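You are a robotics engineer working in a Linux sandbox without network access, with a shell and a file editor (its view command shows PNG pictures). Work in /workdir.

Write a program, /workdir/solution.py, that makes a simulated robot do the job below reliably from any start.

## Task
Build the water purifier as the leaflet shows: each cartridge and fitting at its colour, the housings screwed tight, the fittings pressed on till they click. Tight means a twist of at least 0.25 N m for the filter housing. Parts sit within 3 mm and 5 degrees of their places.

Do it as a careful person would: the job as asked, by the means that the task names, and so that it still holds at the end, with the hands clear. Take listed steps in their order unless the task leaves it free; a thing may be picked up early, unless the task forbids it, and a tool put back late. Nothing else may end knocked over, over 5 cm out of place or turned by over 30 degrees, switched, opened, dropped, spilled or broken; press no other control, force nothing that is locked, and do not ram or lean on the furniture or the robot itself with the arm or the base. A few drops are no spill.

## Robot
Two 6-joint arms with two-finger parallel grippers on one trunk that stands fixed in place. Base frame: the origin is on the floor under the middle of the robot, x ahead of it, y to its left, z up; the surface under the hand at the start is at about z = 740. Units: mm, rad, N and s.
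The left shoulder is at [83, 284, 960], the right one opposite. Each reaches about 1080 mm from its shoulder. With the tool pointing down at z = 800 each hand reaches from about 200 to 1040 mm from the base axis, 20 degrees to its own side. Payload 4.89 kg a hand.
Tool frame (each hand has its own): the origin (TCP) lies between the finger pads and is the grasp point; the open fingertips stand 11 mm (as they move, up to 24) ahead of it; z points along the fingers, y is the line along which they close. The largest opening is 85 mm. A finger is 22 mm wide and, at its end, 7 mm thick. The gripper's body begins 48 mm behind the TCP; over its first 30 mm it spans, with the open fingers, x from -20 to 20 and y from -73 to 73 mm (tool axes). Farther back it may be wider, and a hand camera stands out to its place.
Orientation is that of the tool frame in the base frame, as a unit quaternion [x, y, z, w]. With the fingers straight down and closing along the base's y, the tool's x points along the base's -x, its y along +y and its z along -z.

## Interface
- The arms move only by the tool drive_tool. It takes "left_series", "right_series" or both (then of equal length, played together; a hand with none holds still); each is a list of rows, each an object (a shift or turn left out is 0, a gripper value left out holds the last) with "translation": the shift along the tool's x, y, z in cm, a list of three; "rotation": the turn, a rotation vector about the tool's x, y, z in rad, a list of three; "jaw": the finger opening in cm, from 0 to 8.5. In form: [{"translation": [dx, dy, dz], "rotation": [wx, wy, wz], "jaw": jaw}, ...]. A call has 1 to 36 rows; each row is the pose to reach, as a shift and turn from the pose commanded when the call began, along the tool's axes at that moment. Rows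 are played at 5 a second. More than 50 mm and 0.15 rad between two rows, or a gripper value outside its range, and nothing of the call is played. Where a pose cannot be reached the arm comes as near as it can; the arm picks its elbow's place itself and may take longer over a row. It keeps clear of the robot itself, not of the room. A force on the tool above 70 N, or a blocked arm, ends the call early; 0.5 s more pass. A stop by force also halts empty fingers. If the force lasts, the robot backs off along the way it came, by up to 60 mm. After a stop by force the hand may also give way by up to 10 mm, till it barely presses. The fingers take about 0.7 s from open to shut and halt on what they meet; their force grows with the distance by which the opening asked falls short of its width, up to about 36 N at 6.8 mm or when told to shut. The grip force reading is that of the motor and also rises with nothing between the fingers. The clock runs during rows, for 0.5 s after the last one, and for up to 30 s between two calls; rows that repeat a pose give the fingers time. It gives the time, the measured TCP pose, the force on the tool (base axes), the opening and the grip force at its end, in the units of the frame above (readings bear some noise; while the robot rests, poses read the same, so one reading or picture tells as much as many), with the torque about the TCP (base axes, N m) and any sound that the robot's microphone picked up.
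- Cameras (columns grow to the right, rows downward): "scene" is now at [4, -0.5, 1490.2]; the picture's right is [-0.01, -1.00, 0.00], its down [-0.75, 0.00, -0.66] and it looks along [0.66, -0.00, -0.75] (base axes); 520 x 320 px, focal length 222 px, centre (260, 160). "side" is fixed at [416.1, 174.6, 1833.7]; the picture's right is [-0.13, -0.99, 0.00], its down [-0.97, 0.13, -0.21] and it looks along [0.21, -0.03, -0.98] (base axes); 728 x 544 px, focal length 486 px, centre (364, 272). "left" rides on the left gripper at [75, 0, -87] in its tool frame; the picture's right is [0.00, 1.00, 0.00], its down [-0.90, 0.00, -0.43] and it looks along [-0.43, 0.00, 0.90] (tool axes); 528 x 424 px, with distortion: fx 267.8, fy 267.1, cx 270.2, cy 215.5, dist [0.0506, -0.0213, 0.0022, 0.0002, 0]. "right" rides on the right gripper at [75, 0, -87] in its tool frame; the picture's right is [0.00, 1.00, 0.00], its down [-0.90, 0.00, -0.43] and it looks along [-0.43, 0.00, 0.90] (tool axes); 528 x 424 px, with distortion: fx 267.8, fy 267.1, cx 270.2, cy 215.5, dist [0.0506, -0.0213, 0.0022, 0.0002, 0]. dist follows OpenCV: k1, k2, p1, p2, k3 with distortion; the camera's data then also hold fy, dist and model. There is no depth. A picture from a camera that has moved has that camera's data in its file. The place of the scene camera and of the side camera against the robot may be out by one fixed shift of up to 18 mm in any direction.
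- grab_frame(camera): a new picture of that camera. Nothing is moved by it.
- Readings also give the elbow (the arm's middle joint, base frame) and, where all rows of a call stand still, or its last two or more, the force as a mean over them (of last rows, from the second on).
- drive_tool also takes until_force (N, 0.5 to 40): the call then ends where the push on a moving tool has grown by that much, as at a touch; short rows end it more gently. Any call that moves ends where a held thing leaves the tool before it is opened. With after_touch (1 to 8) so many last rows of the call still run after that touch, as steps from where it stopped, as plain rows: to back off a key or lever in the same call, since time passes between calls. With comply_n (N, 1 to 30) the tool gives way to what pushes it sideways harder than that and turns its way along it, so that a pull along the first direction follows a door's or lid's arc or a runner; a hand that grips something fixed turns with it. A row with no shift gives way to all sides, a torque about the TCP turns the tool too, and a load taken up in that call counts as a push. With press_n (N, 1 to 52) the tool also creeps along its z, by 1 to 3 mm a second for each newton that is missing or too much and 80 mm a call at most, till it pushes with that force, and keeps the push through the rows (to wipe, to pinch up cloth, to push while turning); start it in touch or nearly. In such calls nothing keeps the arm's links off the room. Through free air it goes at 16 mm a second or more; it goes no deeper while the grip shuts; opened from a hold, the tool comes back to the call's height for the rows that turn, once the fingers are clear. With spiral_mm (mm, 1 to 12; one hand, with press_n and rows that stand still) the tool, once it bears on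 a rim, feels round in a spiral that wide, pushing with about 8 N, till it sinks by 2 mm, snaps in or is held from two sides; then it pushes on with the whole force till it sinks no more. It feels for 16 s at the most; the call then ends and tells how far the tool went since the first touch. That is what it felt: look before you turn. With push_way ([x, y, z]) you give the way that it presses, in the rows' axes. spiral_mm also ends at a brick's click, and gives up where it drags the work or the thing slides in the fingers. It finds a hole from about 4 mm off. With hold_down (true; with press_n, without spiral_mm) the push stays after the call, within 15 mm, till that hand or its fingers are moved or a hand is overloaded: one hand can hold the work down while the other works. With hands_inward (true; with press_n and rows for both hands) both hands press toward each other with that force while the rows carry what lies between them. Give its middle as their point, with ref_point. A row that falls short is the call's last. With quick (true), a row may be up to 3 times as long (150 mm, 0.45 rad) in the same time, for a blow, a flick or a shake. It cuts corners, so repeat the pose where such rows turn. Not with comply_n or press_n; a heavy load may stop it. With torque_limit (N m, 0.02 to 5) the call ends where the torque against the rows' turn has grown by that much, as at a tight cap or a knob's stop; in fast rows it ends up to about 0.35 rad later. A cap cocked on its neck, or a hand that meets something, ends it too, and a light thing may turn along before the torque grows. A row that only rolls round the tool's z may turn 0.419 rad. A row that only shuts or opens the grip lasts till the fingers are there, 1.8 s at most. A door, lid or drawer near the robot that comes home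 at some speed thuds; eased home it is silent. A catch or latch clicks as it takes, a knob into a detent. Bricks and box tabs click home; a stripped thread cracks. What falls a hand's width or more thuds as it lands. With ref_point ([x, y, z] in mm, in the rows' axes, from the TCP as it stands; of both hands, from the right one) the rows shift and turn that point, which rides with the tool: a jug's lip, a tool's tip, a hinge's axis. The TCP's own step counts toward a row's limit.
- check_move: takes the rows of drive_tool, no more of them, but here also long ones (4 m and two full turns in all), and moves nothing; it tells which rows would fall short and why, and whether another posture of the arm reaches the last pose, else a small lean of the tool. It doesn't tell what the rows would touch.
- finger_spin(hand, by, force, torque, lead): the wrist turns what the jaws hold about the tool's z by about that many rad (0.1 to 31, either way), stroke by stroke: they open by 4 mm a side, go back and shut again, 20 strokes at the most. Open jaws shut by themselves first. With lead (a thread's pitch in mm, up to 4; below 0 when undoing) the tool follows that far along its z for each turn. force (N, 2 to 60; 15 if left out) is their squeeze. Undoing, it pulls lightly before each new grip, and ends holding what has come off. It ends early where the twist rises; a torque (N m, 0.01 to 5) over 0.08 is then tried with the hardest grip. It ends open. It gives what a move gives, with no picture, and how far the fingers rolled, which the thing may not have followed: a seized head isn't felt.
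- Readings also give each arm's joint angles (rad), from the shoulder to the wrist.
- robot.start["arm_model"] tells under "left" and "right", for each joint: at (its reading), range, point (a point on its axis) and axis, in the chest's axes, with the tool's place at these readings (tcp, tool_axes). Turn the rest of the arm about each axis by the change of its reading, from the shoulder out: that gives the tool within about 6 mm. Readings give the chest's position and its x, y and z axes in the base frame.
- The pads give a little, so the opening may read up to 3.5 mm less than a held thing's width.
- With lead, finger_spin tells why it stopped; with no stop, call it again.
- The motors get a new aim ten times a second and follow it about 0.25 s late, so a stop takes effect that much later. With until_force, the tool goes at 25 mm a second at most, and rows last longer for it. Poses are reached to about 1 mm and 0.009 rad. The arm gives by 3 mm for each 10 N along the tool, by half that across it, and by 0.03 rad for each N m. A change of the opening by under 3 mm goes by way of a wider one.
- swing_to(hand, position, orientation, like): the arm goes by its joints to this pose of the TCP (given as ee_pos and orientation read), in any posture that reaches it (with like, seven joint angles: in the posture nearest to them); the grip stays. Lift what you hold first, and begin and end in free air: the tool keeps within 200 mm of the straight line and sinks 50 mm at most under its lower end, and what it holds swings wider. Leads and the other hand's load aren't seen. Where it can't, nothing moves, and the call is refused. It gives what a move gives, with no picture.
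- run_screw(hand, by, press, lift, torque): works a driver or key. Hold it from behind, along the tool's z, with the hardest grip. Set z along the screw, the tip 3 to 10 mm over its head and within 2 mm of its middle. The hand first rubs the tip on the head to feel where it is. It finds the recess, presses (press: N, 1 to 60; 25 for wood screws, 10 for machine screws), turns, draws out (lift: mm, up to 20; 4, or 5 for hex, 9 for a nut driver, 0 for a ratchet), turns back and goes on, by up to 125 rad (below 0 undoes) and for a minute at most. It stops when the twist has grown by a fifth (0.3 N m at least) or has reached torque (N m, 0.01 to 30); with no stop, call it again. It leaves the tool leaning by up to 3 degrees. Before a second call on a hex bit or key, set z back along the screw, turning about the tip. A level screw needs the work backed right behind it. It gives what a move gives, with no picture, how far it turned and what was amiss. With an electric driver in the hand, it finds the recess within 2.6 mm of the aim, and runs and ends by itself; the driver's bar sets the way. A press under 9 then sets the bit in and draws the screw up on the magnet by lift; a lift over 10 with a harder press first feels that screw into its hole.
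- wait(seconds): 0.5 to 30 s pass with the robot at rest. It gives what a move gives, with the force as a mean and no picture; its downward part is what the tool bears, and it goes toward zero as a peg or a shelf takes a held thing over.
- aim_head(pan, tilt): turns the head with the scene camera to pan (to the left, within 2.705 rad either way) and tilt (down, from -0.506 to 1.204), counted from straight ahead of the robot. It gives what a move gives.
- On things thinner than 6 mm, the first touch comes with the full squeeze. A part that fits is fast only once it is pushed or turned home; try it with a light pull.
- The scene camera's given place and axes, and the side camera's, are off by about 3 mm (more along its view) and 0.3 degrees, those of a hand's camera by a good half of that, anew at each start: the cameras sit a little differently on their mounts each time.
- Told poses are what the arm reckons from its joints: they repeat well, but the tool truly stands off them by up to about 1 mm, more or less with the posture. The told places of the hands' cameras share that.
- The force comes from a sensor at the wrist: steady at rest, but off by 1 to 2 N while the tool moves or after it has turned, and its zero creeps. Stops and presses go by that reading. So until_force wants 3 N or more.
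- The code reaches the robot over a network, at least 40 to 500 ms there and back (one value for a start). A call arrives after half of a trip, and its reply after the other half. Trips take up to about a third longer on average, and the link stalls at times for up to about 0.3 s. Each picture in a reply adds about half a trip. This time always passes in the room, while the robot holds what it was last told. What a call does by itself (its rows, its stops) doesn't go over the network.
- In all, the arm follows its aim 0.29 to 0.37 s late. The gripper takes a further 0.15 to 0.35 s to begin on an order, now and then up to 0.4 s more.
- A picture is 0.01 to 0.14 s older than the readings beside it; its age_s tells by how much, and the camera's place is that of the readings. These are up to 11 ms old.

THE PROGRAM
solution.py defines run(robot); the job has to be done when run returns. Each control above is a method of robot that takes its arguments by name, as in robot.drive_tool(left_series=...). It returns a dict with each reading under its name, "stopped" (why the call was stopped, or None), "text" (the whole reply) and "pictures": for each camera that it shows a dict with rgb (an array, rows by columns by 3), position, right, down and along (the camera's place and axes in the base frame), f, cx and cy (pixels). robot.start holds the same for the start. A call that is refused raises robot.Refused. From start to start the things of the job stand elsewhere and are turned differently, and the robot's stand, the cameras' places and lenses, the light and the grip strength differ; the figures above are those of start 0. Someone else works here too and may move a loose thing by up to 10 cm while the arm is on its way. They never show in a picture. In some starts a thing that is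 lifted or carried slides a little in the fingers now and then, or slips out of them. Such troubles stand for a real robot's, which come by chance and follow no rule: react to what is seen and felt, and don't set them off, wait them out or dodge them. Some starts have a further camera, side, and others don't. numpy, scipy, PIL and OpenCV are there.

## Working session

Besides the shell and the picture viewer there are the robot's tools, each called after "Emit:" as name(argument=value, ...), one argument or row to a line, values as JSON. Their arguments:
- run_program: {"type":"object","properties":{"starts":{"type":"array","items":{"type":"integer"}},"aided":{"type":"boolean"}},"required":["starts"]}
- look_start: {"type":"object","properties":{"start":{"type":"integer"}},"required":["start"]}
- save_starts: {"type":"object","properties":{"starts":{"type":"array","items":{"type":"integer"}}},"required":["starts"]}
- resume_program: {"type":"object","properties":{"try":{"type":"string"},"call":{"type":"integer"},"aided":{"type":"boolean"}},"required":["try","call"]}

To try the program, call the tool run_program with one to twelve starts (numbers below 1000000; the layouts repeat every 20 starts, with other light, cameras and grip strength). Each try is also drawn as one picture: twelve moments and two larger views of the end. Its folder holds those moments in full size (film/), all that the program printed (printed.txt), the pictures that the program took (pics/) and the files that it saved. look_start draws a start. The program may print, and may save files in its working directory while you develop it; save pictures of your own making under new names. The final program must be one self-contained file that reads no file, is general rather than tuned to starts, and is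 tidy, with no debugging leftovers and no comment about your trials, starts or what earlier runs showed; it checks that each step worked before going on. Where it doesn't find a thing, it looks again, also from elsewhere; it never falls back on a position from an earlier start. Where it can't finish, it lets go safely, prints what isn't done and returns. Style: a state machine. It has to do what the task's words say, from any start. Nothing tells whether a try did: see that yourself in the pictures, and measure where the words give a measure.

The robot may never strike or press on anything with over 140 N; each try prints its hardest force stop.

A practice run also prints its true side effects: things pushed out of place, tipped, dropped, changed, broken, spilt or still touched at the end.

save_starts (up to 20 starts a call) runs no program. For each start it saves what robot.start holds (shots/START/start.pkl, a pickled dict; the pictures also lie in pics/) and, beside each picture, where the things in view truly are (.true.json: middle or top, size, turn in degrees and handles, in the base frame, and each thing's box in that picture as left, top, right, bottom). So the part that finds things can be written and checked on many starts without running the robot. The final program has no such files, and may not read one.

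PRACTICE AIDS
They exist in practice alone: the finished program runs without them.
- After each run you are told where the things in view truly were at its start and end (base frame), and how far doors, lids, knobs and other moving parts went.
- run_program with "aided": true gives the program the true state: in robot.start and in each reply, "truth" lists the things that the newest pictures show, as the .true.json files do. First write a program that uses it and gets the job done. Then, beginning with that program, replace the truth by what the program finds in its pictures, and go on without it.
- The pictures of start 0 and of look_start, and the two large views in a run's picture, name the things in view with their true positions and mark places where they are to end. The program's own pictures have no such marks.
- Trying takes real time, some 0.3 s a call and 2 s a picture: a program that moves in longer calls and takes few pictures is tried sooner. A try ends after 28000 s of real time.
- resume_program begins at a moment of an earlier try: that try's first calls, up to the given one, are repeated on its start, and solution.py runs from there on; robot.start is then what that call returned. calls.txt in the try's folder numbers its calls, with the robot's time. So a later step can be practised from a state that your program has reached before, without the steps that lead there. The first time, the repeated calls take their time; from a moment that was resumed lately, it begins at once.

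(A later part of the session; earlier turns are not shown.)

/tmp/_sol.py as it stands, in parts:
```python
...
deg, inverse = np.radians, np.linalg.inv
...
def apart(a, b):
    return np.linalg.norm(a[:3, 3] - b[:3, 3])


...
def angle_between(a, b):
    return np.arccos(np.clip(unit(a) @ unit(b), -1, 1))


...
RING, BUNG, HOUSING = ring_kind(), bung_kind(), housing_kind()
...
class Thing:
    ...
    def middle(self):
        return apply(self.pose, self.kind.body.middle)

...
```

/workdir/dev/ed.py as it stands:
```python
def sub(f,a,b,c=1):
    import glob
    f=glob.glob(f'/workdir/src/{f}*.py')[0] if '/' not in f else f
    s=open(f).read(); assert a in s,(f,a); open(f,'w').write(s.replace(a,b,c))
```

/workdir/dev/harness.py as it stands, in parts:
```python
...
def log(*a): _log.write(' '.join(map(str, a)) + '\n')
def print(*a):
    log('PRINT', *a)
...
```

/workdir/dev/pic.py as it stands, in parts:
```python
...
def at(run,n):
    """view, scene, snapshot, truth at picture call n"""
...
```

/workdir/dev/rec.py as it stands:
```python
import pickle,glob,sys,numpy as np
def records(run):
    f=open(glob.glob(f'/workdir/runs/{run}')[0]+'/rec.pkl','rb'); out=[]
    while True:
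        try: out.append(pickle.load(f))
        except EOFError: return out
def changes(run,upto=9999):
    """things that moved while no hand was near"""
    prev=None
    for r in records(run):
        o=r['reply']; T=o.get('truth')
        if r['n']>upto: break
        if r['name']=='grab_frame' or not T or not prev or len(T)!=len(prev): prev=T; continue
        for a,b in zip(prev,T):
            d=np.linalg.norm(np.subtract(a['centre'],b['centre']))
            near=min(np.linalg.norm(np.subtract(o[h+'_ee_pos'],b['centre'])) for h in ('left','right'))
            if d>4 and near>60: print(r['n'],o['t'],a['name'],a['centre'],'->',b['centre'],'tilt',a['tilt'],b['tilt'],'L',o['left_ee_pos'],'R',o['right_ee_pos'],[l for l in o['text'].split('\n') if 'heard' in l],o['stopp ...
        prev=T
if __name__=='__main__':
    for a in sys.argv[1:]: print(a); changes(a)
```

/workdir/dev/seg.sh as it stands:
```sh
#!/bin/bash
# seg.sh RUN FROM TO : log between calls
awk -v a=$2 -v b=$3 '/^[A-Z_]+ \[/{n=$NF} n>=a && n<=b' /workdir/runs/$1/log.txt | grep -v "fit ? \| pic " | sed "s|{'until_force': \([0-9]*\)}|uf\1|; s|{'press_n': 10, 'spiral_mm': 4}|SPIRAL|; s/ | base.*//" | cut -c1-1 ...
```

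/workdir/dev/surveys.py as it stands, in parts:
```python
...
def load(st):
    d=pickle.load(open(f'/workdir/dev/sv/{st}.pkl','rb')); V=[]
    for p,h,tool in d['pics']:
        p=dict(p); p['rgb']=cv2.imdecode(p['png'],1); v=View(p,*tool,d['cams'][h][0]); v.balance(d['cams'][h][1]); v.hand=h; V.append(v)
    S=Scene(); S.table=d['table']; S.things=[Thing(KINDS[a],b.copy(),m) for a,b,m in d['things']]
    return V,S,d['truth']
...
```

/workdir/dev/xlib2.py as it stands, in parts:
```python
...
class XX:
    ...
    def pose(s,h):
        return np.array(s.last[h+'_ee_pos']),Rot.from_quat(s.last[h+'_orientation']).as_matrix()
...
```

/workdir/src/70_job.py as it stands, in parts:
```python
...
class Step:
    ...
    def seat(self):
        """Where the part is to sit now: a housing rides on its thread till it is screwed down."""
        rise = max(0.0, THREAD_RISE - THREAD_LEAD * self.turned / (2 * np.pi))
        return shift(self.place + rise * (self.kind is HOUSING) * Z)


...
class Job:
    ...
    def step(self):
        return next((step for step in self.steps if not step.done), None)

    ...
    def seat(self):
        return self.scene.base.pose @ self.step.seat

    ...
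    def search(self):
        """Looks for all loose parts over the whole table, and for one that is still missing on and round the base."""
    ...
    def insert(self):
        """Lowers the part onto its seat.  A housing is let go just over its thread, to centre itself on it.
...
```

```bash
cd /workdir && dev/seg.sh 026_start83 156 290 | cut -c1-170 | grep -v "jaw0\|jaw70" | head -170
```

```text
CHOOSE [filter housing] call 156
    plan right filter housing at [668.  145.2 801.6] cost 0.0 w58 lean 0/0 mount [763.3 -20.4 783.3] cpu 0.4
AIM [filter housing] call 156
  158 t341 r 10  p[679.7 188.3 939.7] r0.89 F[-0.8 -0.4 -0.6] Tz0.01 w70.8 g0  
      fit filter housing v1 w2 d[-3.9 -2.1  0. ] r[0. 0. 0.] q0.02
      fit filter housing v1 w2 d[-6.1 -3.9  0. ] r[0. 0. 0.] q0.03
      fit filter housing v1 w2 d[-1.3 -0.6  0. ] r[0. 0. 0.] q0.02
    => ERR[25.  11.2  0.6] tilt 0/0
FIND [filter housing] call 159
  160 t346 r 19  p[ 381.1 -500.9 1247.6] r-0.67 F[-1.6 -0.3 -0.8] Tz0.05 w70.8 g0  
  161 t350 l 11  p[ 712.6  214.4 1019.8] r0.10 F[ 0.8 -8.1  4.3] Tz0.07 w35.6 g0  
  163 t352 l 5  p[ 668.9   75.2 1019.5] r0.33 F[ 0.9 -7.9  4.5] Tz0.08 w35.6 g0  
    => ERR[25.  11.2  0.6] tilt 0/0
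CHOOSE [filter housing] call 164
    plan left filter housing at [782.8  83.3 801.6] cost 0.2 w58 lean 0/0 mount [761.9 -21.  783.3] cpu 0.2
AIM [filter housing] call 164
  166 t359 l 5  p[782.8 128.4 941.2] r0.21 F[ 0.5 -8.   4.2] Tz0.09 w70.4 g0  
      fit filter housing v1 w2 d[1.4 0.4 0. ] r[0. 0. 0.] q0.64
      fit filter housing v1 w2 d[0.  0.1 0. ] r[0. 0. 0.] q0.64
      fit filter housing v1 w2 d[-0.  0.  0.] r[0. 0. 0.] q0.64
  168 t361 l 3  p[784.1  83.7 900.7] r0.26 F[ 0.5 -7.9  4.8] Tz0.07 w70.4 g0  
      fit filter housing v2 w2 d[0.3 0.2 0. ] r[0. 0. 0.] q0.63
      fit filter housing v2 w2 d[ 0. -0.  0.] r[0. 0. 0.] q0.63
      fit filter housing v2 w5 d[-0.1  0.1 -0.3] r[0.2 0.6 0. ] q0.66
      fit filter housing v1 w2 d[ 0.1 -0.   0. ] r[0. 0. 0.] q0.63
    => ERR[-0.5 -0.1  0.6] tilt 0/0
GRASP [filter housing] call 169
  170 t367 l 22 uf6 p[785.1  83.3 851.3] r0.27 F[ 0.5 -0.1 -0.3] Tz0.03 w70.4 g0  
    => ERR[ 0.1 -0.7  0.4] tilt 0/0
LIFT [filter housing] call 171
  172 t371 l 4  p[784.5  83.5 885.9] r0.27 F[ 0.8  0.  -1.4] Tz-0.03 w58.0 g24  
    => ERR[-0.5 -0.5  0.9] tilt 0/0
CARRY [filter housing] call 172
  173 t374 l 8  p[ 761.6  -21.  1022.6] r0.19 F[ 0.4  1.3 -2. ] Tz-0.02 w58.0 g24  
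    => ERR[-0.2  0.2  0.6] tilt 0/0
ALIGN [filter housing] call 174
  175 t376 l 2  p[ 762.7  -20.2 1003.3] r0.18 F[ 0.   1.4 -1.5] Tz0.01 w58.0 g24  
      fit filter housing v2 w1 d[-0.7  0.1 -0. ] r[ 0. -0. -0.] q0.60
      fit filter housing v2 w1 d[ 0. -0.  0.] r[ 0. -0. -0.] q0.59
      fit filter housing v2 w3 d[ 0.5 -0.1 -1.2] r[ 0.1  0.5 -0. ] q0.70
    => ERR[-0.8 -0.4  1.3] tilt 0/0
INSERT [filter housing] call 176
  177 t385 l 32 uf6 p[762.7 -21.1 892.5] r0.18 F[ 0.8  0.1 -1.2] Tz-0.04 w58.0 g24  
  179 t388 l 5  p[762.5 -20.8 943.1] r0.18 F[ 0.5 -0.5 -1. ] Tz-0.04 w70.4 g0  
    => ERR[-2.1  0.2 11.5] tilt 0/0
VERIFY [filter housing] call 179
      fit filter housing v1 w2 d[-1.7 -0.2  0. ] r[ 0.  0. -0.] q0.49
      fit filter housing v1 w2 d[-0. -0.  0.] r[ 0.  0. -0.] q0.49
      fit filter housing v1 w5 d[ 1.6 -0.6 -8.1] r[-0.6  0.5 -0. ] q0.65
    => ERR[-2.1  0.2 11.5] tilt 0/0
FIND [filter housing] call 180
  181 t391 l 4  p[ 806.8   49.3 1019.6] r0.30 F[ 0.4 -1.1  0. ] Tz-0.01 w70.4 g0  
  183 t394 l 5  p[ 757.   -88.6 1020. ] r0.47 F[ 0.6 -0.4  0.7] Tz-0.02 w70.4 g0  
    => ERR[-2.1  0.2 11.5] tilt 0/0
CHOOSE [filter housing] call 184
INSPECT [filter housing] call 184
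  185 t399 l 3  p[ 781.3  -36.  1020.4] r0.41 F[ 0.6 -0.7  0.3] Tz-0.01 w70.4 g0  
  187 t402 l 4  p[ 705.9 -150.6 1019.9] r0.56 F[ 0.7 -0.3  0.1] Tz-0.03 w70.4 g0  
      fit sealing ring v2 w2 d[ 0.  -0.1  0. ] r[0. 0. 0.] q0.96
      fit sealing ring v2 w2 d[-0.2 -0.1  0. ] r[0. 0. 0.] q0.96
      fit carbon cartridge v2 w2 d[0.7 0.6 0. ] r[0. 0. 0.] q0.91
      fit carbon cartridge v2 w2 d[0. 0. 0.] r[0. 0. 0.] q0.91
      fit membrane cartridge v2 w2 d[ 0.8 -0.1  0. ] r[0. 0. 0.] q0.96
      fit top bung v2 w2 d[ 0.4 -0.2  0. ] r[0. 0. 0.] q0.92
      fit top bung v2 w2 d[-0.  0.  0.] r[0. 0. 0.] q0.92
      fit top bung v2 w2 d[ 0.7 -0.2  0. ] r[0. 0. 0.] q0.95
      fit top bung v2 w2 d[0. 0. 0.] r[0. 0. 0.] q0.95
CHOOSE [filter housing] call 188
REGRIP [filter housing] call 188
  189 t409 l 19  p[762.4 -21.3 940.5] r2.90 F[  2.5 -10.3   5.4] Tz0.05 w70.4 g0  
  191 t415 l 19 uf6 p[765.  -21.6 889.7] r2.90 F[-0.2  1.1 -0.7] Tz0.02 w70.4 g0  
    => ERR[ 0.4 -0.7  1.2] tilt 1/0
CENTRE [filter housing] call 191
  194 t421 l 5  p[764.5 -21.3 889.9] r1.33 F[-1.7  5.1 -3.3] Tz-0.03 w70.4 g0  
    => ERR[ 0.4 -1.7  1.2] tilt 1/0
SCREW [filter housing] call 196
  197 t427 l 5  p[764.7 -21.2 889. ] r2.90 F[-0.5  0.6 -0.5] Tz0.02 w70.4 g0  
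  199 t433 l 16 {'torque_limit': 0.55} p[764.6 -21.3 889. ] r-2.90 F[-3.5 18.2 -4.9] Tz-0.01 w58.0 g23  
    => ERR[ 0.4 -0.7  1.2] tilt 1/0
SCREW [filter housing] call 200
  201 t440 l 16  p[764.7 -21.3 887.3] r2.90 F[ 0.3  0.1 -1. ] Tz0.0 w70.4 g0  
  203 t446 l 16 {'torque_limit': 0.55} p[765.3 -21.3 886.8] r-2.90 F[-4.1 18.8 -3.1] Tz0.01 w57.5 g24  
    => ERR[ 0.4 -0.7  1.2] tilt 1/0
SCREW [filter housing] call 204
  205 t453 l 16  p[765.1 -21.4 884.4] r2.90 F[0.  0.3 0.5] Tz0.04 w69.9 g0  
  207 t460 l 16 {'torque_limit': 0.55} p[764.7 -21.6 884.3] r-2.89 F[-4.2 18.1 -4.5] Tz-0.02 w57.3 g24  
    => ERR[ 0.4 -0.7  1.2] tilt 1/0
SCREW [filter housing] call 208
  209 t466 l 16  p[765.2 -21.4 880.9] r2.90 F[ 0.  -0.4 -0.4] Tz-0.02 w70.8 g0  
  211 t471 l 11 {'torque_limit': 0.3} p[764.8 -21.9 881.1] r2.10 F[ 0.5  1.7 -1. ] Tz-0.01 w57.5 g23  
  212 t474 l 11 {'torque_limit': 0.3} p[764.5 -21.9 881.3] r1.30 F[-2.1  3.1  0.1] Tz0.08 w57.5 g23  
  213 t478 l 11 {'torque_limit': 0.3} p[764.2 -21.8 881.4] r0.50 F[-1.7  4.   1.9] Tz0.06 w57.5 g24  
  214 t481 l 11 {'torque_limit': 0.3} p[764.2 -21.5 881.4] r-0.30 F[-3.4  3.9  1. ] Tz0.08 w57.5 g24  
  215 t484 l 11 {'torque_limit': 0.3} p[764.3 -21.2 881.2] r-1.10 F[-1.5  4.3  3.3] Tz0.11 w57.5 g24  
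  216 t487 l 11 {'torque_limit': 0.3} p[765.  -21.  881.1] r-1.90 F[-0.3  2.3  3.1] Tz0.11 w57.5 g24  
  217 t490 l 11 {'torque_limit': 0.3} p[765.4 -21.1 881.1] r-2.70 F[-1.7  0.6  5.1] Tz0.13 w57.5 g24  
  218 t492 l 3 {'torque_limit': 0.3} p[765.5 -21.5 881.1] r-2.90 F[-0.6  2.3  4.4] Tz0.1 w57.5 g24  
    => ERR[ 0.4 -0.7  1.2] tilt 1/0
SCREW [filter housing] call 219
  220 t498 l 16  p[765.  -21.2 878.9] r2.90 F[  4.  -18.1   9.2] Tz0.13 w69.9 g0  
  222 t503 l 11 {'torque_limit': 0.3} p[764.5 -21.3 878.8] r2.10 F[-0.8  2.3  1.6] Tz0.1 w58.0 g24  
  223 t506 l 11 {'torque_limit': 0.3} p[764.7 -21.3 878.9] r1.30 F[-1.1  3.6  1.4] Tz0.07 w58.0 g23  
  224 t509 l 11 {'torque_limit': 0.3} p[764.5 -21.9 879.1] r0.50 F[-1.8  4.5  2.7] Tz0.08 w58.0 g24  
  225 t512 l 11 {'torque_limit': 0.3} p[764.6 -21.4 879. ] r-0.30 F[-2.4  4.3  3.4] Tz0.12 w58.0 g23  
  226 t516 l 11 {'torque_limit': 0.3} p[764.4 -21.3 879. ] r-1.10 F[-0.1  2.9  2.8] Tz0.11 w58.0 g24  
  227 t519 l 11 {'torque_limit': 0.3} p[764.8 -21.2 879. ] r-1.90 F[-0.8  1.8  5.1] Tz0.14 w58.0 g24  
  228 t522 l 11 {'torque_limit': 0.3} p[765.1 -21.4 878.6] r-2.69 F[-0.6  1.9  6. ] Tz0.13 w58.0 g24  
  229 t524 l 3 {'torque_limit': 0.3} p[765.3 -21.2 878.6] r-2.90 F[-1.   0.   6.8] Tz0.17 w58.0 g24  
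    => ERR[-0.6 -0.7  1.2] tilt 1/0
SCREW [filter housing] call 230
  231 t530 l 16  p[765.  -21.1 876.3] r2.90 F[  3.3 -18.6  10.9] Tz0.13 w70.4 g0  
  233 t535 l 11 {'torque_limit': 0.3} p[764.6 -21.3 876.1] r2.10 F[-0.4  1.9  1.9] Tz0.07 w58.0 g24  
  234 t538 l 11 {'torque_limit': 0.3} p[765.  -21.5 876.3] r1.30 F[-1.8  2.4  1. ] Tz0.07 w58.0 g24  
  235 t542 l 11 {'torque_limit': 0.3} p[764.5 -21.4 876.1] r0.50 F[-2.4  4.4  3.6] Tz0.18 w58.0 g24  
  236 t545 l 11 {'torque_limit': 0.3} p[764.5 -21.7 876.2] r-0.30 F[-2.7  4.   3.2] Tz0.16 w58.0 g24  
  237 t548 l 11 {'torque_limit': 0.3} p[764.2 -21.2 876. ] r-1.09 F[-0.5  3.8  3.1] Tz0.07 w58.0 g24  
  238 t551 l 11 {'torque_limit': 0.3} p[765.  -21.2 875.9] r-1.90 F[-1.7  1.9  5.4] Tz0.14 w58.0 g24  
  239 t554 l 11 {'torque_limit': 0.3} p[764.9 -21.2 875.9] r-2.69 F[-1.1  1.4  5.8] Tz0.16 w58.0 g24  
  240 t556 l 3 {'torque_limit': 0.3} p[764.9 -21.2 875.9] r-2.90 F[-1.3 -0.4  7.3] Tz0.15 w58.0 g24  
    => ERR[ 0.4 -0.7  1.2] tilt 1/0
TAKE_OFF [filter housing] call 241
PRINT the housing does not draw tight
  242 t560 l 5  p[764.8 -21.1 922.9] r-2.91 F[ 0.5 -1.1  0.1] Tz-0.01 w70.4 g0  
    => ERR[ 0.4 -0.7  1.2] tilt 1/0
AIM [filter housing] call 242
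  243 t566 l 26  p[ 420.   292.8 1216.7] r-0.43 F[ 2.1 -8.1  3.6] Tz0.05 w70.4 g0  
  244 t568 l 4  p[ 380.7  329.9 1250.2] r-0.14 F[  1.8 -10.    4.4] Tz0.06 w70.4 g0  
  245 t572 r 16  p[727.7  -2.3 974. ] r-0.70 F[-3.9 -1.  -1.5] Tz0.12 w70.8 g0  
      fit filter housing v1 w2 d[-2.3  0.7  0. ] r[0. 0. 0.] q0.61
      fit filter housing v1 w2 d[-0.  0.  0.] r[0. 0. 0.] q0.61
      fit filter housing v1 w2 d[-0.1 -0.   0. ] r[0. 0. 0.] q0.60
  247 t574 r 3  p[764.5 -21.9 932.9] r-0.76 F[-4.3 -0.7 -1.2] Tz0.12 w70.8 g0  
      fit filter housing v2 w2 d[ 0.1 -0.1  0. ] r[0. 0. 0.] q0.60
      fit filter housing v2 w2 d[0. 0. 0.] r[0. 0. 0.] q0.60
      fit filter housing v2 w5 d[ 0.6  0.5 -1.4] r[ 0.2 -0.5 -0. ] q0.66
      fit filter housing v1 w2 d[ 0.  -0.1  0. ] r[0. 0. 0.] q0.59
    => ERR[-1.8 -0.1  1.2] tilt 1/0
GRASP [filter housing] call 248
  249 t581 r 22 uf6 p[763.3 -21.6 882.5] r-0.75 F[ 0.  -0.3 -0.3] Tz0.0 w70.8 g0  
    => ERR[-1.2 -0.3  1.5] tilt 1/0
LIFT [filter housing] call 250
  251 t585 r 32 uf8 p[763.7 -21.4 889.3] r-0.75 F[-0.9  0.  -1.4] Tz0.01 w58.0 g23 STOP touch 
  253 t588 r 5  p[764.2 -22.  939.2] r-0.75 F[-0.3  0.5 -0.3] Tz0.0 w70.4 g0  
PRINT lift: the filter housing is caught
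RECOVER [filter housing] call 253
  254 t590 r wait {'seconds': 1} p[764.2 -22.  939.3] r-0.75 F[-0.4  0.5 -0.2] Tz-0.01 w70.4 g0  
  255 t592 r 7  p[765.  -21.7 989. ] r-0.75 F[-0.1  0.2  0. ] Tz-0.03 w70.4 g0  
    => ERR[-1.   0.1 -0.7] tilt 1/0
FIND [filter housing] call 255
  256 t595 r 9  p[ 791.2   37.5 1020.6] r0.41 F[2.2 0.2 0.3] Tz-0.07 w70.4 g0  
  258 t597 r 4  p[ 763.4  -90.9 1020.9] r0.27 F[2.  0.5 0.4] Tz-0.1 w70.4 g0  
    => ERR[-1.   0.1 -0.7] tilt 1/0
CHOOSE [filter housing] call 259
INSPECT [filter housing] call 259
  260 t604 r 3  p[ 781.2  -35.9 1019.5] r0.32 F[1.9 0.1 1. ] Tz-0.07 w70.4 g0  
  262 t607 r 5  p[ 737.5 -176.6 1019.5] r0.15 F[2.1 0.7 0.6] Tz-0.06 w70.4 g0  
      fit sealing ring v2 w2 d[ 0.3 -0.5  0. ] r[ 0.  0. -0.] q0.88
      fit sealing ring v2 w2 d[0.1 0.6 0. ] r[ 0.  0. -0.] q0.87
      fit sealing ring v2 w2 d[ 0.1 -0.3  0. ] r[ 0.  0. -0.] q0.87
      fit sealing ring v2 w2 d[0.1 0.1 0. ] r[ 0.  0. -0.] q0.87
      fit carbon cartridge v2 w2 d[0.5 0.7 0. ] r[ 0.  0. -0.] q0.89
      fit carbon cartridge v2 w2 d[-0. -0.  0.] r[ 0.  0. -0.] q0.89
      fit membrane cartridge v2 w2 d[ 0.7 -0.1  0. ] r[ 0.  0. -0.] q0.86
      fit membrane cartridge v2 w2 d[ 0. -0.  0.] r[ 0.  0. -0.] q0.86
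      fit top bung v2 w2 d[0.2 0.2 0. ] r[ 0.  0. -0.] q0.87
      fit top bung v2 w2 d[ 0. -0.  0.] r[ 0.  0. -0.] q0.87
      fit top bung v2 w2 d[ 0.6 -0.1  0. ] r[ 0.  0. -0.] q0.92
      fit top bung v2 w2 d[-0. -0.  0.] r[ 0.  0. -0.] q0.92
CHOOSE [filter housing] call 263
REGRIP [filter housing] call 263
```

```bash
cd /workdir && python - <<'E'
import glob,re,numpy as np
rows=[]
for f in sorted(glob.glob('runs/0[12][0-9]_start*/log.txt')):
    if int(f[5:8])<18: continue
    L=open(f).read().split('\n')
    for i,l in enumerate(L):
        if l.startswith('INSERT [filter housing]'):
            pre=re.search(r'ERR\[(.*?)\]',L[i-1]); 
            seg=[]
            for m in L[i+1:]:
                if re.match(r'[A-Z_]+ \[',m): break
                seg.append(m)
            post=[re.search(r'ERR\[(.*?)\]',m) for m in seg if 'ERR' in m]
            rows.append((f[5:16],pre and pre.group(1),post and post[0].group(1),'touch' in seg[0],any('spiral' in m for m in seg)))
for r in rows: 
    if r[3] or not r[2] or not 1.0<float(r[2].split()[2])<4.5: print(r)
z=[float(r[2].split()[2])-float(r[1].split()[2]) for r in rows if r[2] and r[1] and not r[3]]
print(len(rows),np.percentile(z,[0,5,25,50,75,95,99,100]))
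E
dev/seg.sh 026_start85 250 262 | cut -c1-170
```

```text
('019_start55', '-1.2 -0.5 -0.6', '-0.3 -0.4  3.7', True, True)
('020_start69', '-0.5  0.2  0.1', '11.8  1.   7.8', False, False)
('020_start69', '-0.9 -0.1  0.8', ' 0.5 -0.3  0.4', False, False)
('021_start76', '-0.9  0.6  0.4', '-0.6  0.1  1.6', True, False)
('026_start83', '-0.8 -0.4  1.3', '-2.1  0.2 11.5', False, False)
('026_start85', '-0.6  0.2  0.5', [], True, True)
146 [-0.4    1.5    2.4    2.8    3.3    4.29   8.164 10.2  ]
RECOVER [filter housing] call 250
  251 t598 l wait {'seconds': 1} p[566.  -15.1 897.1] r-0.01 F[ 1.2  1.6 -0.4] Tz-0.03 w57.5 g21  
  252 t605 l 32 uf15 p[ 565.6  -15.1 1003.1] r-0.01 F[-0.3  0.  -1. ] Tz0.01 w57.5 g21  
    => ERR[-0.2  0.2  7.1] tilt 1/0
CARRY [filter housing] call 252
  253 t607 l 2  p[ 567.   -14.6 1023.3] r-0.02 F[-0.5  0.1 -1.1] Tz0.01 w57.5 g21  
    => ERR[-0.4 -0.4  7.3] tilt 0/1
ALIGN [filter housing] call 254
  255 t610 l 2  p[ 566.7  -14.3 1002.4] r-0.02 F[-0.1 -0.1 -0.7] Tz-0.02 w57.5 g21  
      fit filter housing v2 w1 d[-1.8  1.   0. ] r[-0. -0. -0.] q0.42
      fit filter housing v2 w1 d[-0.1  0.1  0. ] r[-0. -0. -0.] q0.43
      fit filter housing v2 w3 d[ 1.9 -1.1 -7.6] r[ 0.2  0.4 -0. ] q0.69
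    => ERR[-0.6 -0.1 -0.2] tilt 1/1
INSERT [filter housing] call 256
  257 t618 l 32 uf6 p[566.2 -14.6 900.7] r-0.01 F[ 0.1  0.1 -1.3] Tz0.01 w57.5 g21  
  258 t620 l 1 jaw70  p[566.1 -14.4 900.3] r-0.02 F[ 0.4 -0.1 -0.3] Tz0.02 w70.7 g0  
  259 t622 l 5  p[566.3 -14.5 950.6] r-0.02 F[ 0.4  0.  -0.6] Tz0.0 w70.7 g0  
    => ERR[ 0.3 -0.4  3.1] tilt 0/0
VERIFY [filter housing] call 259
      fit filter housing v1 w2 d[-0.6 -0.4  0. ] r[ 0.  0. -0.] q0.61
      fit filter housing v1 w2 d[-0. -0.  0.] r[ 0.  0. -0.] q0.61
      fit filter housing v1 w5 d[ 0.1 -0.3 -0.6] r[-0.1  0.9 -0. ] q0.63
    => ERR[-0.2 -0.5 -0.1] tilt 0/0
REGRIP [filter housing] call 260
  261 t629 l 22  p[565.8 -14.1 940.6] r2.90 F[-5.5  2.2 -3.9] Tz0.03 w70.7 g0  
  263 t636 l 19 uf6 p[566.1 -14.9 889.3] r2.91 F[-0.2  0.1  0. ] Tz0.01 w70.5 g0  
    => ERR[-0.5 -1.7 -0.1] tilt 0/0
```

```bash
cd /workdir && dev/seg.sh 026_start85 241 249 | cut -c1-170; dev/seg.sh 026_start85 33 52 | cut -c1-170
```

```text
GRASP [filter housing] call 241
  242 t569 l 22 uf6 p[661.7 318.4 850.6] r-0.05 F[0.1 0.  0.2] Tz-0.01 w71.3 g0  
  243 t571 l 1 jaw0  p[661.7 318.3 850.8] r-0.05 F[-0.1 -0.2  0.4] Tz-0.01 w57.2 g22  
    => ERR[-0.3 -0.6 -0.2] tilt 0/0
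LIFT [filter housing] call 243
  244 t573 l 4  p[661.6 318.5 885.4] r-0.05 F[ 0.2 -0.1 -1.7] Tz-0.01 w57.2 g22  
    => ERR[ 0.6 -0.4  0.4] tilt 0/0
CARRY [filter housing] call 244
  245 t577 l 12  p[ 564.6  -13.1 1024.7] r-0.02 F[ 1.5 -0.3 -0.2] Tz-0.01 w57.2 g22  
    => ERR[-0.3  0.5  0.7] tilt 1/1
ALIGN [filter housing] call 246
  247 t580 l 2  p[ 566.9  -14.1 1002.5] r-0.02 F[ 1.3 -0.5  0. ] Tz0.0 w57.2 g22  
      fit filter housing v2 w1 d[-0.3  0.2  0. ] r[-0. -0.  0.] q0.63
      fit filter housing v2 w1 d[-0.  0.  0.] r[-0. -0.  0.] q0.63
      fit filter housing v2 w3 d[ 0.2 -0.1 -0.8] r[0.2 0.3 0. ] q0.65
    => ERR[-0.6  0.2  0.5] tilt 0/0
INSERT [filter housing] call 248
  249 t589 l 32 uf6 p[566.1 -15.  897.3] r-0.01 F[ 0.2 -0.5 -3. ] Tz-0.01 w57.5 g21 STOP touch 
  250 t596 l 6 SPIRAL p[565.9 -15.1 897.1] r-0.01 F[ 0.1  0.8 -0.2] Tz-0.01 w57.5 g22 STOP sank the left: [-0.2, -0.1, -0.2]
PRINT insert: the filter housing did not go home
GRASP [sealing ring] call 33
  34 t90 l 12 uf6 p[482.7 380.6 770.8] r1.08 F[ 0.1 -0.1 -0.1] Tz0.0 w71.6 g0  
  35 t93 l 1 jaw0  p[482.8 380.6 770.9] r1.08 F[0.4 0.1 0.1] Tz0.0 w58.3 g22  
    => ERR[-0.1  0.6 -0.1] tilt 0/0
LIFT [sealing ring] call 35
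  36 t94 l 4  p[482.9 380.3 805.8] r1.08 F[ 0.   0.  -0.8] Tz-0.01 w58.3 g22  
    => ERR[-0.   0.4 -0.2] tilt 0/0
CARRY [sealing ring] call 36
  37 t98 l 12  p[566.5 -15.  837.2] r1.04 F[ 2.2 -0.7  0.6] Tz-0.03 w57.5 g20  
    => ERR[ 0.5 -1.1 -6.8] tilt 0/1
ALIGN [sealing ring] call 38
  39 t100 l 2  p[565.4 -14.7 815.8] r1.03 F[ 1.9 -0.6  1.2] Tz0.01 w57.5 g21  
      fit sealing ring v2 w1 d[1.7 1.  0. ] r[ 0. -0. -0.] q0.26
      fit sealing ring v2 w1 d[0.8 0.5 0. ] r[ 0. -0. -0.] q0.29
      fit sealing ring v2 w3 d[-2.2 -1.2  7.9] r[-0.7  1.2 -0. ] q0.90
    => ERR[ 0.  -1.   0.6] tilt 1/1
INSERT [sealing ring] call 40
  41 t105 l 17 uf6 p[566.1 -14.8 792.6] r1.04 F[0.  0.1 1.2] Tz-0.01 w57.5 g21 STOP touch 
  42 t123 l 6 SPIRAL p[565.4 -14.3 792.1] r0.98 F[ 4.2 -1.7  5. ] Tz-0.01 w57.5 g20  the left: [-0.7, 0.2, -0.2]
PRINT insert: the sealing ring did not go home
RECOVER [sealing ring] call 42
  43 t125 l wait {'seconds': 1} p[565.4 -14.3 792.1] r0.98 F[ 4.1 -1.5  5. ] Tz-0.01 w57.5 g21  
  44 t127 l 8 uf15 p[563.8 -13.9 805.3] r0.98 F[ 0.1  0.  -0.3] Tz-0.01 w57.5 g20  
    => ERR[-0.6 -0.1  1.1] tilt 1/1
CARRY [sealing ring] call 44
  45 t129 l 2  p[565.8 -14.  828.5] r1.04 F[-0.2 -0.1 -0.3] Tz-0.03 w57.5 g20  
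    => ERR[-0.5 -0.2  1.3] tilt 0/1
ALIGN [sealing ring] call 46
  47 t131 l 2  p[565.9 -13.5 808.5] r1.04 F[-0.5 -0.1  0.1] Tz0.0 w57.5 g20  
      fit sealing ring v2 w1 d[-0.1 -0.  -0. ] r[-0.  0.  0.] q0.83
      fit sealing ring v2 w1 d[0. 0. 0.] r[-0.  0.  0.] q0.83
      fit sealing ring v2 w3 d[0.  0.  0.1] r[-0.6  1.   0. ] q0.88
    => ERR[-0.3 -0.6  0.3] tilt 1/1
INSERT [sealing ring] call 48
  49 t135 l 14 uf6 p[565.9 -13.5 792.2] r1.04 F[ 0.2 -0.1  0.9] Tz0.01 w57.5 g21 STOP touch 
  50 t141 l 6 SPIRAL p[565.5 -15.2 792.3] r1.03 F[-0.7 -0.2  0.9] Tz0.0 w57.5 g20 STOP sank the left: [-0.4, -1.5, 0.1]
PRINT insert: the sealing ring did not go home
RECOVER [sealing ring] call 50
  51 t143 l wait {'seconds': 1} p[565.5 -15.1 792.3] r1.03 F[ 0.5 -0.2 -0.1] Tz0.01 w57.5 g20  
  52 t146 l 8 uf15 p[565.5 -15.1 808.1] r1.03 F[-0.3  0.3 -0.2] Tz-0.01 w57.5 g20  
    => ERR[ 0.2 -0.3  0.9] tilt 0/0
CARRY [sealing ring] call 52
  53 t150 l 14  p[481.5 380.1 813.1] r1.10 F[-1.7  1.2 -1.3] Tz-0.01 w57.5 g21  
    => ERR[ 0.4 -0.2 -3.1] tilt 0/1
```

```bash
cd /workdir && python - <<'E'
import sys; sys.path.insert(0,'dev')
from ed import sub
sub('70','self.step.entry - 4)','self.step.entry - 2.5)')
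sub('35','''    """A housing may stand farther off, since the fingers will centre it on its thread."""
    offset, lean = (8, 8) if kind is HOUSING else (3, 5)
    return apart(pose, seat) < slack * offset and angle_between(pose[:3, 2], seat[:3, 2]) < slack * deg(lean)
''','''    """A housing may stand farther aside, since the fingers will centre it on its thread."""
    offsets, lean = ((8, 8, 5.5), deg(8)) if kind is HOUSING else (3, deg(5))
    return max(np.linalg.norm((pose - seat)[:3, 3] / offsets), angle_between(pose[:3, 2], seat[:3, 2]) / lean) < slack
''')
E
dev/seg.sh 026_start85 358 445 | cut -c1-170 | grep -v "jaw\| l [0-9]*  p\| r [0-9]*  p"
```

```text
CHOOSE [pressure gauge] call 358
    plan right pressure gauge at [ 759.9 -412.2  754.6] cost 10.6 w34 lean 19/45 DETOUR [ 760. -224.  740.] cpu 0.9
AIM [pressure gauge] call 358
      fit pressure gauge v1 w3 d[0. 0. 0.] r[-0. -0. -0.] q0.69
      fit pressure gauge v1 w3 d[-0. -0.  0.] r[ 0. -0. -0.] q0.69
      fit pressure gauge v1 w3 d[ 0. -0.  0.] r[-0.  0.  0.] q0.69
      fit pressure gauge v2 w3 d[0. 0. 0.] r[ 0. -0.  0.] q0.64
      fit pressure gauge v2 w3 d[-0.  0.  0.] r[-0. -0. -0.] q0.64
      fit pressure gauge v2 w5 d[ 0.1  0.1 -1.7] r[ 0.4  1.2 -0.3] q0.67
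      fit pressure gauge v1 w3 d[0.1 0.3 0. ] r[-0.  -0.  -0.2] q0.65
    => ERR[-0.6  0.3 -0.4] tilt 64/65 yaw 169.9/-85.0
GRASP [pressure gauge] call 364
  365 t888 r 20 uf6 p[ 770.2 -415.3  775. ] r-0.00 F[ 0.5 -0.3  0.1] Tz-0.02 w46.4 g0  
    => ERR[-0.1 -0.6 -0.1] tilt 64/65 yaw 169.4/-84.0
LIFT [pressure gauge] call 366
    => ERR[ 0.2 -0.5  0.8] tilt 64/65 yaw 169.4/-84.0
CARRY [pressure gauge] call 367
    => ERR[ 1.1 -2.3  2.2] tilt 0/3 yaw -60.3/63.0
ALIGN [pressure gauge] call 369
      fit pressure gauge v2 w1 d[ 0.2 -0.4 -0.4] r[-0.  0.  0.] q0.45
      fit pressure gauge v2 w1 d[ 0.1 -0.1 -0.1] r[-0.  0.  0.] q0.45
      fit pressure gauge v2 w3 d[-2.7  4.5 -1.6] r[ 2.4  1.4 -0. ] q0.66
    => ERR[-1.3  1.7 -0.1] tilt 2/3 yaw 65.3/64.0
SET_DOWN [pressure gauge] call 371
  372 t908 r 36 uf6 p[ 743.2 -223.   798.3] r0.11 F[ 1.6 -0.7  0.6] Tz0.06 w34.3 g22  the right forearm leant on something, up to 45 N|hardest press of base, trunk or arm
  373 t912 r 12 uf6 p[ 739.  -224.5  796.2] r0.16 F[ 0.9  0.1 -1.2] Tz-0.03 w34.3 g22 STOP the arm was blocked (forearm on something outside) the right forearm leant on s
      fit pressure gauge v1 w2 d[-1.4  0.1  0. ] r[ 0. -0. -0.] q0.05
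      fit pressure gauge v1 w2 d[-4.1  0.3  0. ] r[ 0. -0. -0.] q0.05
      fit pressure gauge v1 w2 d[0.1 0.  0. ] r[ 0. -0. -0.] q0.05
    => ERR[-44.3 -30.8  -1.2] tilt 1/173 yaw -59.5/-47.0
FIND [pressure gauge] call 376
    => ERR[-44.3 -30.8  -1.2] tilt 1/173 yaw -59.5/-47.0
CHOOSE [pressure gauge] call 380
    plan right pressure gauge at [ 801.7 -194.5  755.6] cost 19.1 w17.0 lean 25/25 DETOUR [ 819.3 -286.3  772. ] cpu 1.8
AIM [pressure gauge] call 380
      fit pressure gauge v1 w2 d[0. 0. 0.] r[ 0.  0. -0.] q0.90
      fit pressure gauge v1 w2 d[-0. -0.  0.] r[ 0.  0. -0.] q0.90
      fit pressure gauge v1 w2 d[-0. -0.  0.] r[ 0.  0. -0.] q0.90
      fit pressure gauge v2 w2 d[ 0. -0.  0.] r[ 0.  0. -0.] q0.86
      fit pressure gauge v2 w2 d[-0.  0.  0.] r[ 0.  0. -0.] q0.86
      fit pressure gauge v1 w2 d[-0.1 -0.   0. ] r[ 0.  0. -0.] q0.85
    => ERR[ 0.1 -0.4  1.4] tilt 171/173 yaw -0.2/-47.0
GRASP [pressure gauge] call 385
  386 t941 r 16 uf6 p[ 800.7 -204.7  781.7] r1.54 F[ 0.3 -0.3  0.2] Tz0.01 w23.2 g0  hardest press of base, trunk or arm so far: 80 N|stops so far: 1
    => ERR[-0.1  1.2 -2.6] tilt 171/173 yaw -0.3/-48.0
LIFT [pressure gauge] call 387
    => ERR[-0.2  1.3 -2.8] tilt 171/173 yaw -0.3/-48.0
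CARRY [pressure gauge] call 388
    => ERR[-0.1  1.4 -2.6] tilt 171/173 yaw 0.2/-51.0
ALIGN [pressure gauge] call 390
      fit pressure gauge v2 w1 d[ 0.  -1.1 -0.5] r[-0. -0. -0.] q0.24
      fit pressure gauge v2 w1 d[ 0.  -2.1 -1. ] r[-0. -0. -0.] q0.48
      fit pressure gauge v2 w3 d[ 0.  -0.7 -1.3] r[ 3. -0.  0.] q0.56
    => ERR[-0.2 -1.6 -3.9] tilt 171/173 yaw -0.3/-51.0
SET_DOWN [pressure gauge] call 392
  393 t953 r 13 uf6 p[ 819.7 -291.   782. ] r1.41 F[-0.9  0.9  1.5] Tz-0.05 w18.9 g22  hardest press of base, trunk or arm so far: 80 N|stops so far: 1
      fit pressure gauge v1 w2 d[0. 0. 0.] r[0. 0. 0.] q0.90
      fit pressure gauge v1 w2 d[ 0. -0.  0.] r[0. 0. 0.] q0.90
      fit pressure gauge v1 w2 d[-0. -0.  0.] r[0. 0. 0.] q0.90
    => ERR[-0.4  0.4 -0.1] tilt 180/180 yaw 180.0/-52.0
CHOOSE [pressure gauge] call 396
    plan right pressure gauge at [ 819.6 -281.6  754.9] cost 26.3 w34 lean 60/30 DETOUR [ 820.  -365.1  757.1] cpu 4.1
AIM [pressure gauge] call 396
      fit pressure gauge v1 w2 d[ 0. -0.  0.] r[0. 0. 0.] q0.72
      fit pressure gauge v1 w2 d[0. 0. 0.] r[0. 0. 0.] q0.72
      fit pressure gauge v1 w2 d[0. 0. 0.] r[0. 0. 0.] q0.72
      fit pressure gauge v2 w2 d[0. 0. 0.] r[0. 0. 0.] q0.66
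      fit pressure gauge v2 w2 d[ 0. -0.  0.] r[0. 0. 0.] q0.66
      fit pressure gauge v2 w5 d[-0.6  1.7 -1.5] r[ 3.1  1.1 -0. ] q0.73
      fit pressure gauge v1 w2 d[0. 0. 0.] r[0. 0. 0.] q0.59
    => ERR[ 0.2 -0.6 -0.1] tilt 180/180 yaw 180.0/-52.0
GRASP [pressure gauge] call 401
  402 t975 r 19 uf6 p[ 824.2 -299.3  760.5] r0.70 F[ 1.  -0.1  0.8] Tz0.12 w45.9 g0  hardest press of base, trunk or arm so far: 80 N|stops so far: 1
    => ERR[ 0.5 -1.5  1.1] tilt 180/180 yaw -179.6/-51.0
LIFT [pressure gauge] call 403
    => ERR[ 0.3 -1.4  1.2] tilt 180/180 yaw -179.6/-51.0
CARRY [pressure gauge] call 404
    => ERR[-0.4  1.9  1.7] tilt 90/90 yaw -179.9/0.0
ALIGN [pressure gauge] call 406
      fit pressure gauge v2 w1 d[ 0.   0.4 -0.3] r[ 0.  0. -0.] q0.50
      fit pressure gauge v2 w1 d[ 0.  0. -0.] r[ 0.  0. -0.] q0.50
      fit pressure gauge v2 w3 d[ 0.  -1.7 -1.3] r[ 1.7 -0.   0. ] q0.72
    => ERR[-0.6  0.3 -0.1] tilt 92/90 yaw 179.5/0.0
SET_DOWN [pressure gauge] call 408
  409 t989 r 13 uf6 p[ 820.5 -373.4  775.7] r1.63 F[-0.3 -0.6  0.7] Tz0.04 w34.8 g22 STOP touch hardest press of base, trunk or arm so far: 80 N|stops so far: 1
      fit pressure gauge v1 w3 d[0. 0. 0.] r[0.  0.  0.1] q0.70
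      fit pressure gauge v1 w3 d[-0. -0.  0.] r[-0.  0. -0.] q0.70
      fit pressure gauge v1 w3 d[-0. -0.  0.] r[0.  0.  0.1] q0.70
    => ERR[-0.4 -0.1  0.1] tilt 90/90 yaw -179.6/0.0
CHOOSE [pressure gauge] call 412
    plan right pressure gauge at [ 823.6 -381.1  757.1] cost 12.2 w34 lean 45/45 DETOUR [ 892. -452.  740.] cpu 1.0
AIM [pressure gauge] call 412
      fit pressure gauge v1 w3 d[-0. -0.  0.] r[ 0. -0. -0.] q0.60
      fit pressure gauge v1 w3 d[0. 0. 0.] r[ 0.  0. -0.] q0.60
      fit pressure gauge v1 w3 d[0. 0. 0.] r[-0.  0. -0.] q0.60
      fit pressure gauge v2 w3 d[-0. -0.  0.] r[-0.  0. -0.] q0.64
      fit pressure gauge v2 w3 d[-0.  0.  0.] r[ 0.  0. -0.] q0.64
      fit pressure gauge v2 w5 d[-0.1  1.  -4. ] r[-0.4 -0.  -0. ] q0.70
      fit pressure gauge v1 w3 d[0. 0. 0.] r[ 0. -0. -0.] q0.68
    => ERR[-0.2 -0.3  0.1] tilt 90/90 yaw -179.9/0.0
GRASP [pressure gauge] call 416
  417 t1009 r 20 uf6 p[ 824.3 -399.   771. ] r1.07 F[ 0.6 -0.4 -0.1] Tz0.06 w46.4 g0  hardest press of base, trunk or arm so far: 80 N|stops so far: 1
    => ERR[0.2 0.2 0.2] tilt 90/90 yaw -179.6/0.0
LIFT [pressure gauge] call 418
    => ERR[-0.   0.3  0.3] tilt 90/90 yaw -179.6/0.0
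CARRY [pressure gauge] call 419
    => ERR[-0.7  0.6  0. ] tilt 0/0 yaw -135.0/87.0
ALIGN [pressure gauge] call 421
      fit pressure gauge v2 w1 d[ 0.5 -0.8  0.9] r[-0. -0. -0.] q0.53
      fit pressure gauge v2 w1 d[-0.  0. -0.] r[-0. -0. -0.] q0.53
      fit pressure gauge v2 w3 d[ 3.8 -6.5 -3. ] r[5.2 3.  0. ] q0.66
    => ERR[ 0.3 -0.7  0.3] tilt 0/1 yaw -135.0/87.0
SET_DOWN [pressure gauge] call 423
  424 t1024 r 14 uf6 p[ 884.6 -439.6  771.9] r0.88 F[0.5 0.8 0.6] Tz-0.1 w34.3 g22 STOP touch hardest press of base, trunk or arm so far: 80 N|stops so far: 1
      fit pressure gauge v1 w2 d[-0. -0.  0.] r[ 0. -0. -0.] q0.66
      fit pressure gauge v1 w2 d[ 0. -0.  0.] r[ 0. -0. -0.] q0.66
      fit pressure gauge v1 w2 d[ 0. -0.  0.] r[ 0. -0. -0.] q0.66
    => ERR[-0.4  0.3  0.9] tilt 0/0 yaw -135.1/87.0
CHOOSE [pressure gauge] call 427
    plan right pressure gauge at [ 891.6 -451.7  754.9] cost 0.5 w34 lean 0/0 mount [531.7 -84.  772. ] cpu 0.3
AIM [pressure gauge] call 427
      fit pressure gauge v1 w2 d[-0.  0.  0.] r[ 0. -0. -0.] q0.85
      fit pressure gauge v1 w2 d[ 0. -0.  0.] r[ 0. -0. -0.] q0.85
      fit pressure gauge v1 w2 d[-0.  0.  0.] r[ 0. -0. -0.] q0.85
    => ERR[-0.5  0.   0.9] tilt 0/0 yaw 85.9/87.0
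CHOOSE [pressure gauge] call 429
    plan right pressure gauge at [ 891.5 -452.   754.9] cost 1.3 w34 lean 0/0 mount [531.7 -84.  772. ] cpu 0.2
AIM [pressure gauge] call 429
      fit pressure gauge v1 w2 d[0. 0. 0.] r[-0. -0. -0.] q0.85
      fit pressure gauge v1 w2 d[0. 0. 0.] r[-0. -0. -0.] q0.85
      fit pressure gauge v1 w2 d[ 0. -0.  0.] r[-0. -0. -0.] q0.84
      fit pressure gauge v2 w2 d[-0.  0.  0.] r[-0.  0. -0.] q0.80
      fit pressure gauge v2 w2 d[ 0. -0.  0.] r[-0.  0. -0.] q0.80
      fit pressure gauge v2 w5 d[-0.9 -0.1 -1.6] r[ 0.1  0.6 -0. ] q0.84
      fit pressure gauge v1 w2 d[0.2 0.1 0. ] r[-0.  0. -0.] q0.86
    => ERR[0.  0.2 0.9] tilt 0/0 yaw 85.9/87.0
GRASP [pressure gauge] call 433
  434 t1046 r 16 uf6 p[ 892.9 -452.2  779.1] r2.75 F[-0.3 -0.2  0.3] Tz0.01 w46.4 g0  hardest press of base, trunk or arm so far: 80 N|stops so far: 1
    => ERR[0.7 0.8 0.5] tilt 0/0 yaw 85.9/87.0
LIFT [pressure gauge] call 435
    => ERR[0.7 0.9 0.8] tilt 0/0 yaw 85.9/87.0
CARRY [pressure gauge] call 436
    => ERR[ 0.4 -0.9  1. ] tilt 0/1 yaw -0.0/1.0
ALIGN [pressure gauge] call 439
      fit pressure gauge v2 w1 d[-0.1  0.3 -0. ] r[-0.  0.  0.] q0.72
      fit pressure gauge v2 w1 d[-0.  0. -0.] r[-0.  0.  0.] q0.72
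      fit pressure gauge v2 w3 d[-0.3  1.3 -2. ] r[-0.2 -0.1 -0. ] q0.88
    => ERR[-0.9  0.3 -0.5] tilt 0/1 yaw -0.9/1.0
INSERT [pressure gauge] call 441
  442 t1068 r 13 uf6 p[532.5 -85.8 811.8] r-1.47 F[-0.4 -0.6  1.3] Tz-0.03 w34.3 g22 STOP touch heard: snap|hardest press of base, trunk or arm so far: 80 N|stops so far:
    => ERR[ 0.1  0.9 -1.2] tilt 0/0 yaw 0.1/2.0
PRESS [pressure gauge] call 442
    => ERR[ 0.1  0.9 -1.2] tilt 0/0 yaw 0.1/2.0
VERIFY [pressure gauge] call 444
      fit pressure gauge v1 w2 d[0.8 0.  0. ] r[ 0.  0. -0.] q0.80
      fit pressure gauge v1 w2 d[-0. -0.  0.] r[ 0.  0. -0.] q0.80
      fit pressure gauge v1 w5 d[-0.2  0.2 -0.4] r[-0.1  0.7 -0. ] q0.81
PRINT done: pressure gauge
    => ERR[ 0.1  0.3 -0.1] tilt 0/0 yaw 0.4/2.0
CHOOSE [spout] call 445
    plan left spout at [ 555.4 -322.1  808.1] cost 1.9 w7.9 lean 4/0 mount [664.3 -83.7 772. ] cpu 0.2
AIM [spout] call 445
      fit spout v1 w3 d[ 0.5 -0.5  0. ] r[ 0.   0.  -1.3] q0.20
      fit spout v1 w3 d[-1.6  8.2  0. ] r[ -0.   -0.  -17.4] q0.28
      fit spout v1 w3 d[-0.6  0.2  0. ] r[ 0.   0.  -0.3] q0.27
    => 
```

```bash
cd /workdir && grep -l "leant on" runs/*/log.txt; python - <<'E'
import sys; sys.path.insert(0,'dev')
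from pic import *
R=records('026_start85')
for r in R:
    if r['n'] in (370,372,373): print(r['n'], r['reply']['text'][:1500]); print()
v,S,sn,T=at('026_start85',371)
for t in S.things: print(t.kind.name,t.middle.round(),round(t.top))
import pickle
st=pickle.load(open('shots/21/start.pkl','rb')); print(st['arm_model']['right'])
E
ls runs/026_start85/film
```

```text
runs/026_start85/log.txt
370 t: 898.8
left_ee_pos: [381.5, 331.9, 1249.1]
left_orientation: [0.0, 1.0, -0.004, -0.002]
left_ft_force: [2.5, -1.6, 1.8]
left_wrist_torque: [0.05, 0.29, -0.04]
left_width: 39.7
left_finger_force: 0.0
left_joint angles: [-0.152, -0.389, 0.0, 1.599, 1.206, 1.566, -0.152]
left_elbow: [-98.0, 389.2, 1353.1]
right_ee_pos: [767.0, -236.2, 798.4]
right_orientation: [0.802, -0.461, -0.33, -0.188]
right_ft_force: [-1.1, 0.5, -2.2]
right_wrist_torque: [0.19, 0.19, -0.05]
right_width: 34.3
right_finger_force: 22.0
right_joint angles: [-0.122, 0.963, 0.0, 1.087, 1.508, 0.979, -2.389]
right_elbow: [407.0, -456.1, 1203.2]
right joints allow a turn about the tool's z of: [5.411, -0.524]
chest position: [-0.0, -0.0, 960.1]
chest axes: [[1.0, 0.0, 0.0], [0.0, 1.0, 0.0001], [0.0, -0.0001, 1.0]]
head pan, tilt: [-0.091, 0.906]

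372 t: 907.8
left_ee_pos: [381.9, 331.8, 1249.1]
left_orientation: [0.0, 1.0, -0.004, -0.002]
left_ft_force: [2.9, -1.4, 1.6]
left_wrist_torque: [0.0, 0.31, -0.03]
left_width: 39.7
left_finger_force: 0.1
left_joint angles: [-0.15, -0.389, 0.0, 1.599, 1.206, 1.566, -0.152]
left_elbow: [-98.0, 389.2, 1353.1]
right_ee_pos: [743.2, -223.0, 798.3]
right_orientation: [0.009, 0.937, -0.018, 0.35]
right_ft_force: [1.6, -0.7, 0.6]
right_wrist_torque: [0.02, 0.13, 0.06]
right_width: 34.3
right_finger_force: 21.8
right_joint angles: [0.136, 0.766, 0.0, 1.908, 3.381, 1.7, 0.108]
right_elbow: [351.0, -373.0, 1266.0]
right joints allow a turn about the tool's z of: [2.967, -3.142]
the right forearm leant on something, up to 45 N
chest position: [0.3, -0.0, 960.1]
chest axes: [[1.0, 0.0, -0.0003], [0.0, 1.0, 0.0002], [0.0003, -0.0002, 1.0]]
head pan, tilt: [-0.091, 0.906]
hardest press of base, trunk or arm so far: 42 N

373 t: 911.8
left_ee_pos: [381.9, 332.0, 1249.4]
left_orientation: [0.0, 1.0, -0.004, -0.002]
left_ft_force: [2.5, -1.7, 1.4]
left_wrist_torque: [0.06, 0.29, -0.02]
left_width: 39.7
left_finger_force: 0.1
left_joint angles: [-0.152, -0.387, 0.0, 1.597, 1.206, 1.566, -0.152]
left_elbow: [-98.0, 389.2, 1353.1]
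right_ee_pos: [739.0, -224.5, 796.2]
right_orientation: [0.037, 0.93, -0.013, 0.366]
right_ft_force: [0.9, 0.1, -1.2]
right_wrist_torque: [-0.02, 0.01, -0.03]
right_width: 34.3
right_finger_force: 21.8
right_joint angles: [0.14, 0.782, 0.0, 1.925, 3.447, 1.717, 0.162]
right_elbow: [356.0, -370.9, 1260.8]
right joints allow a turn about the tool's z of: [2.793, -3.142]
the right forearm leant on something, up to 78 N
chest position: [0.1, -0.0, 960.1]
chest axes: [[1.0, 0.0, -0.0001], [0.0, 1.0, 0.0001], [0.0001, -0.0001, 1.0]]
head pan, tilt: [-0.091, 0.906]
hardest press of base, trunk or arm so far: 80 N
stops so far: 1
stopped in row 12 (right hand): the arm was blocked (forearm on something outside); the commanded pose is now the measured one

base [566. -45. 770.] 799
leaflet [907.   3. 871.] 1006
tray [582. 291. 747.] 754
tray [ 564. -290.  747.] 754
pegs [ 525. -292.  746.] 753
rails and cups [525. 292. 746.] 753
filter housing [566. -15. 833.] 890
filter housing [482. -16. 833.] 890
filter housing [650. -15. 833.] 890
sediment cartridge [481. -15. 829.] 875
carbon cartridge [566. -15. 829.] 875
membrane cartridge [650. -14. 829.] 875
tap knob [600. -85. 786.] 800
top bung [566. -15. 874.] 884
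top bung [650. -14. 874.] 884
top bung [482. -15. 874.] 884
pressure gauge [ 760. -224.  780.] 795
inlet elbow [ 676. -210.  760.] 777
sealing ring [650. -15. 774.] 776
sealing ring [482. -15. 774.] 776
sealing ring [566. -15. 774.] 776
spout [ 555. -322.  808.] 873
00_0s.png
01_68s.png
02_123s.png
03_180s.png
04_257s.png
05_362s.png
06_511s.png
07_710s.png
08_975s.png
09_1145s.png
10_1339s.png
11_1501s.pngTraceback (most recent call last):
  File "<stdin>", line 9, in <module>
FileNotFoundError: [Errno 2] No such file or directory: 'shots/21/start.pkl'
```

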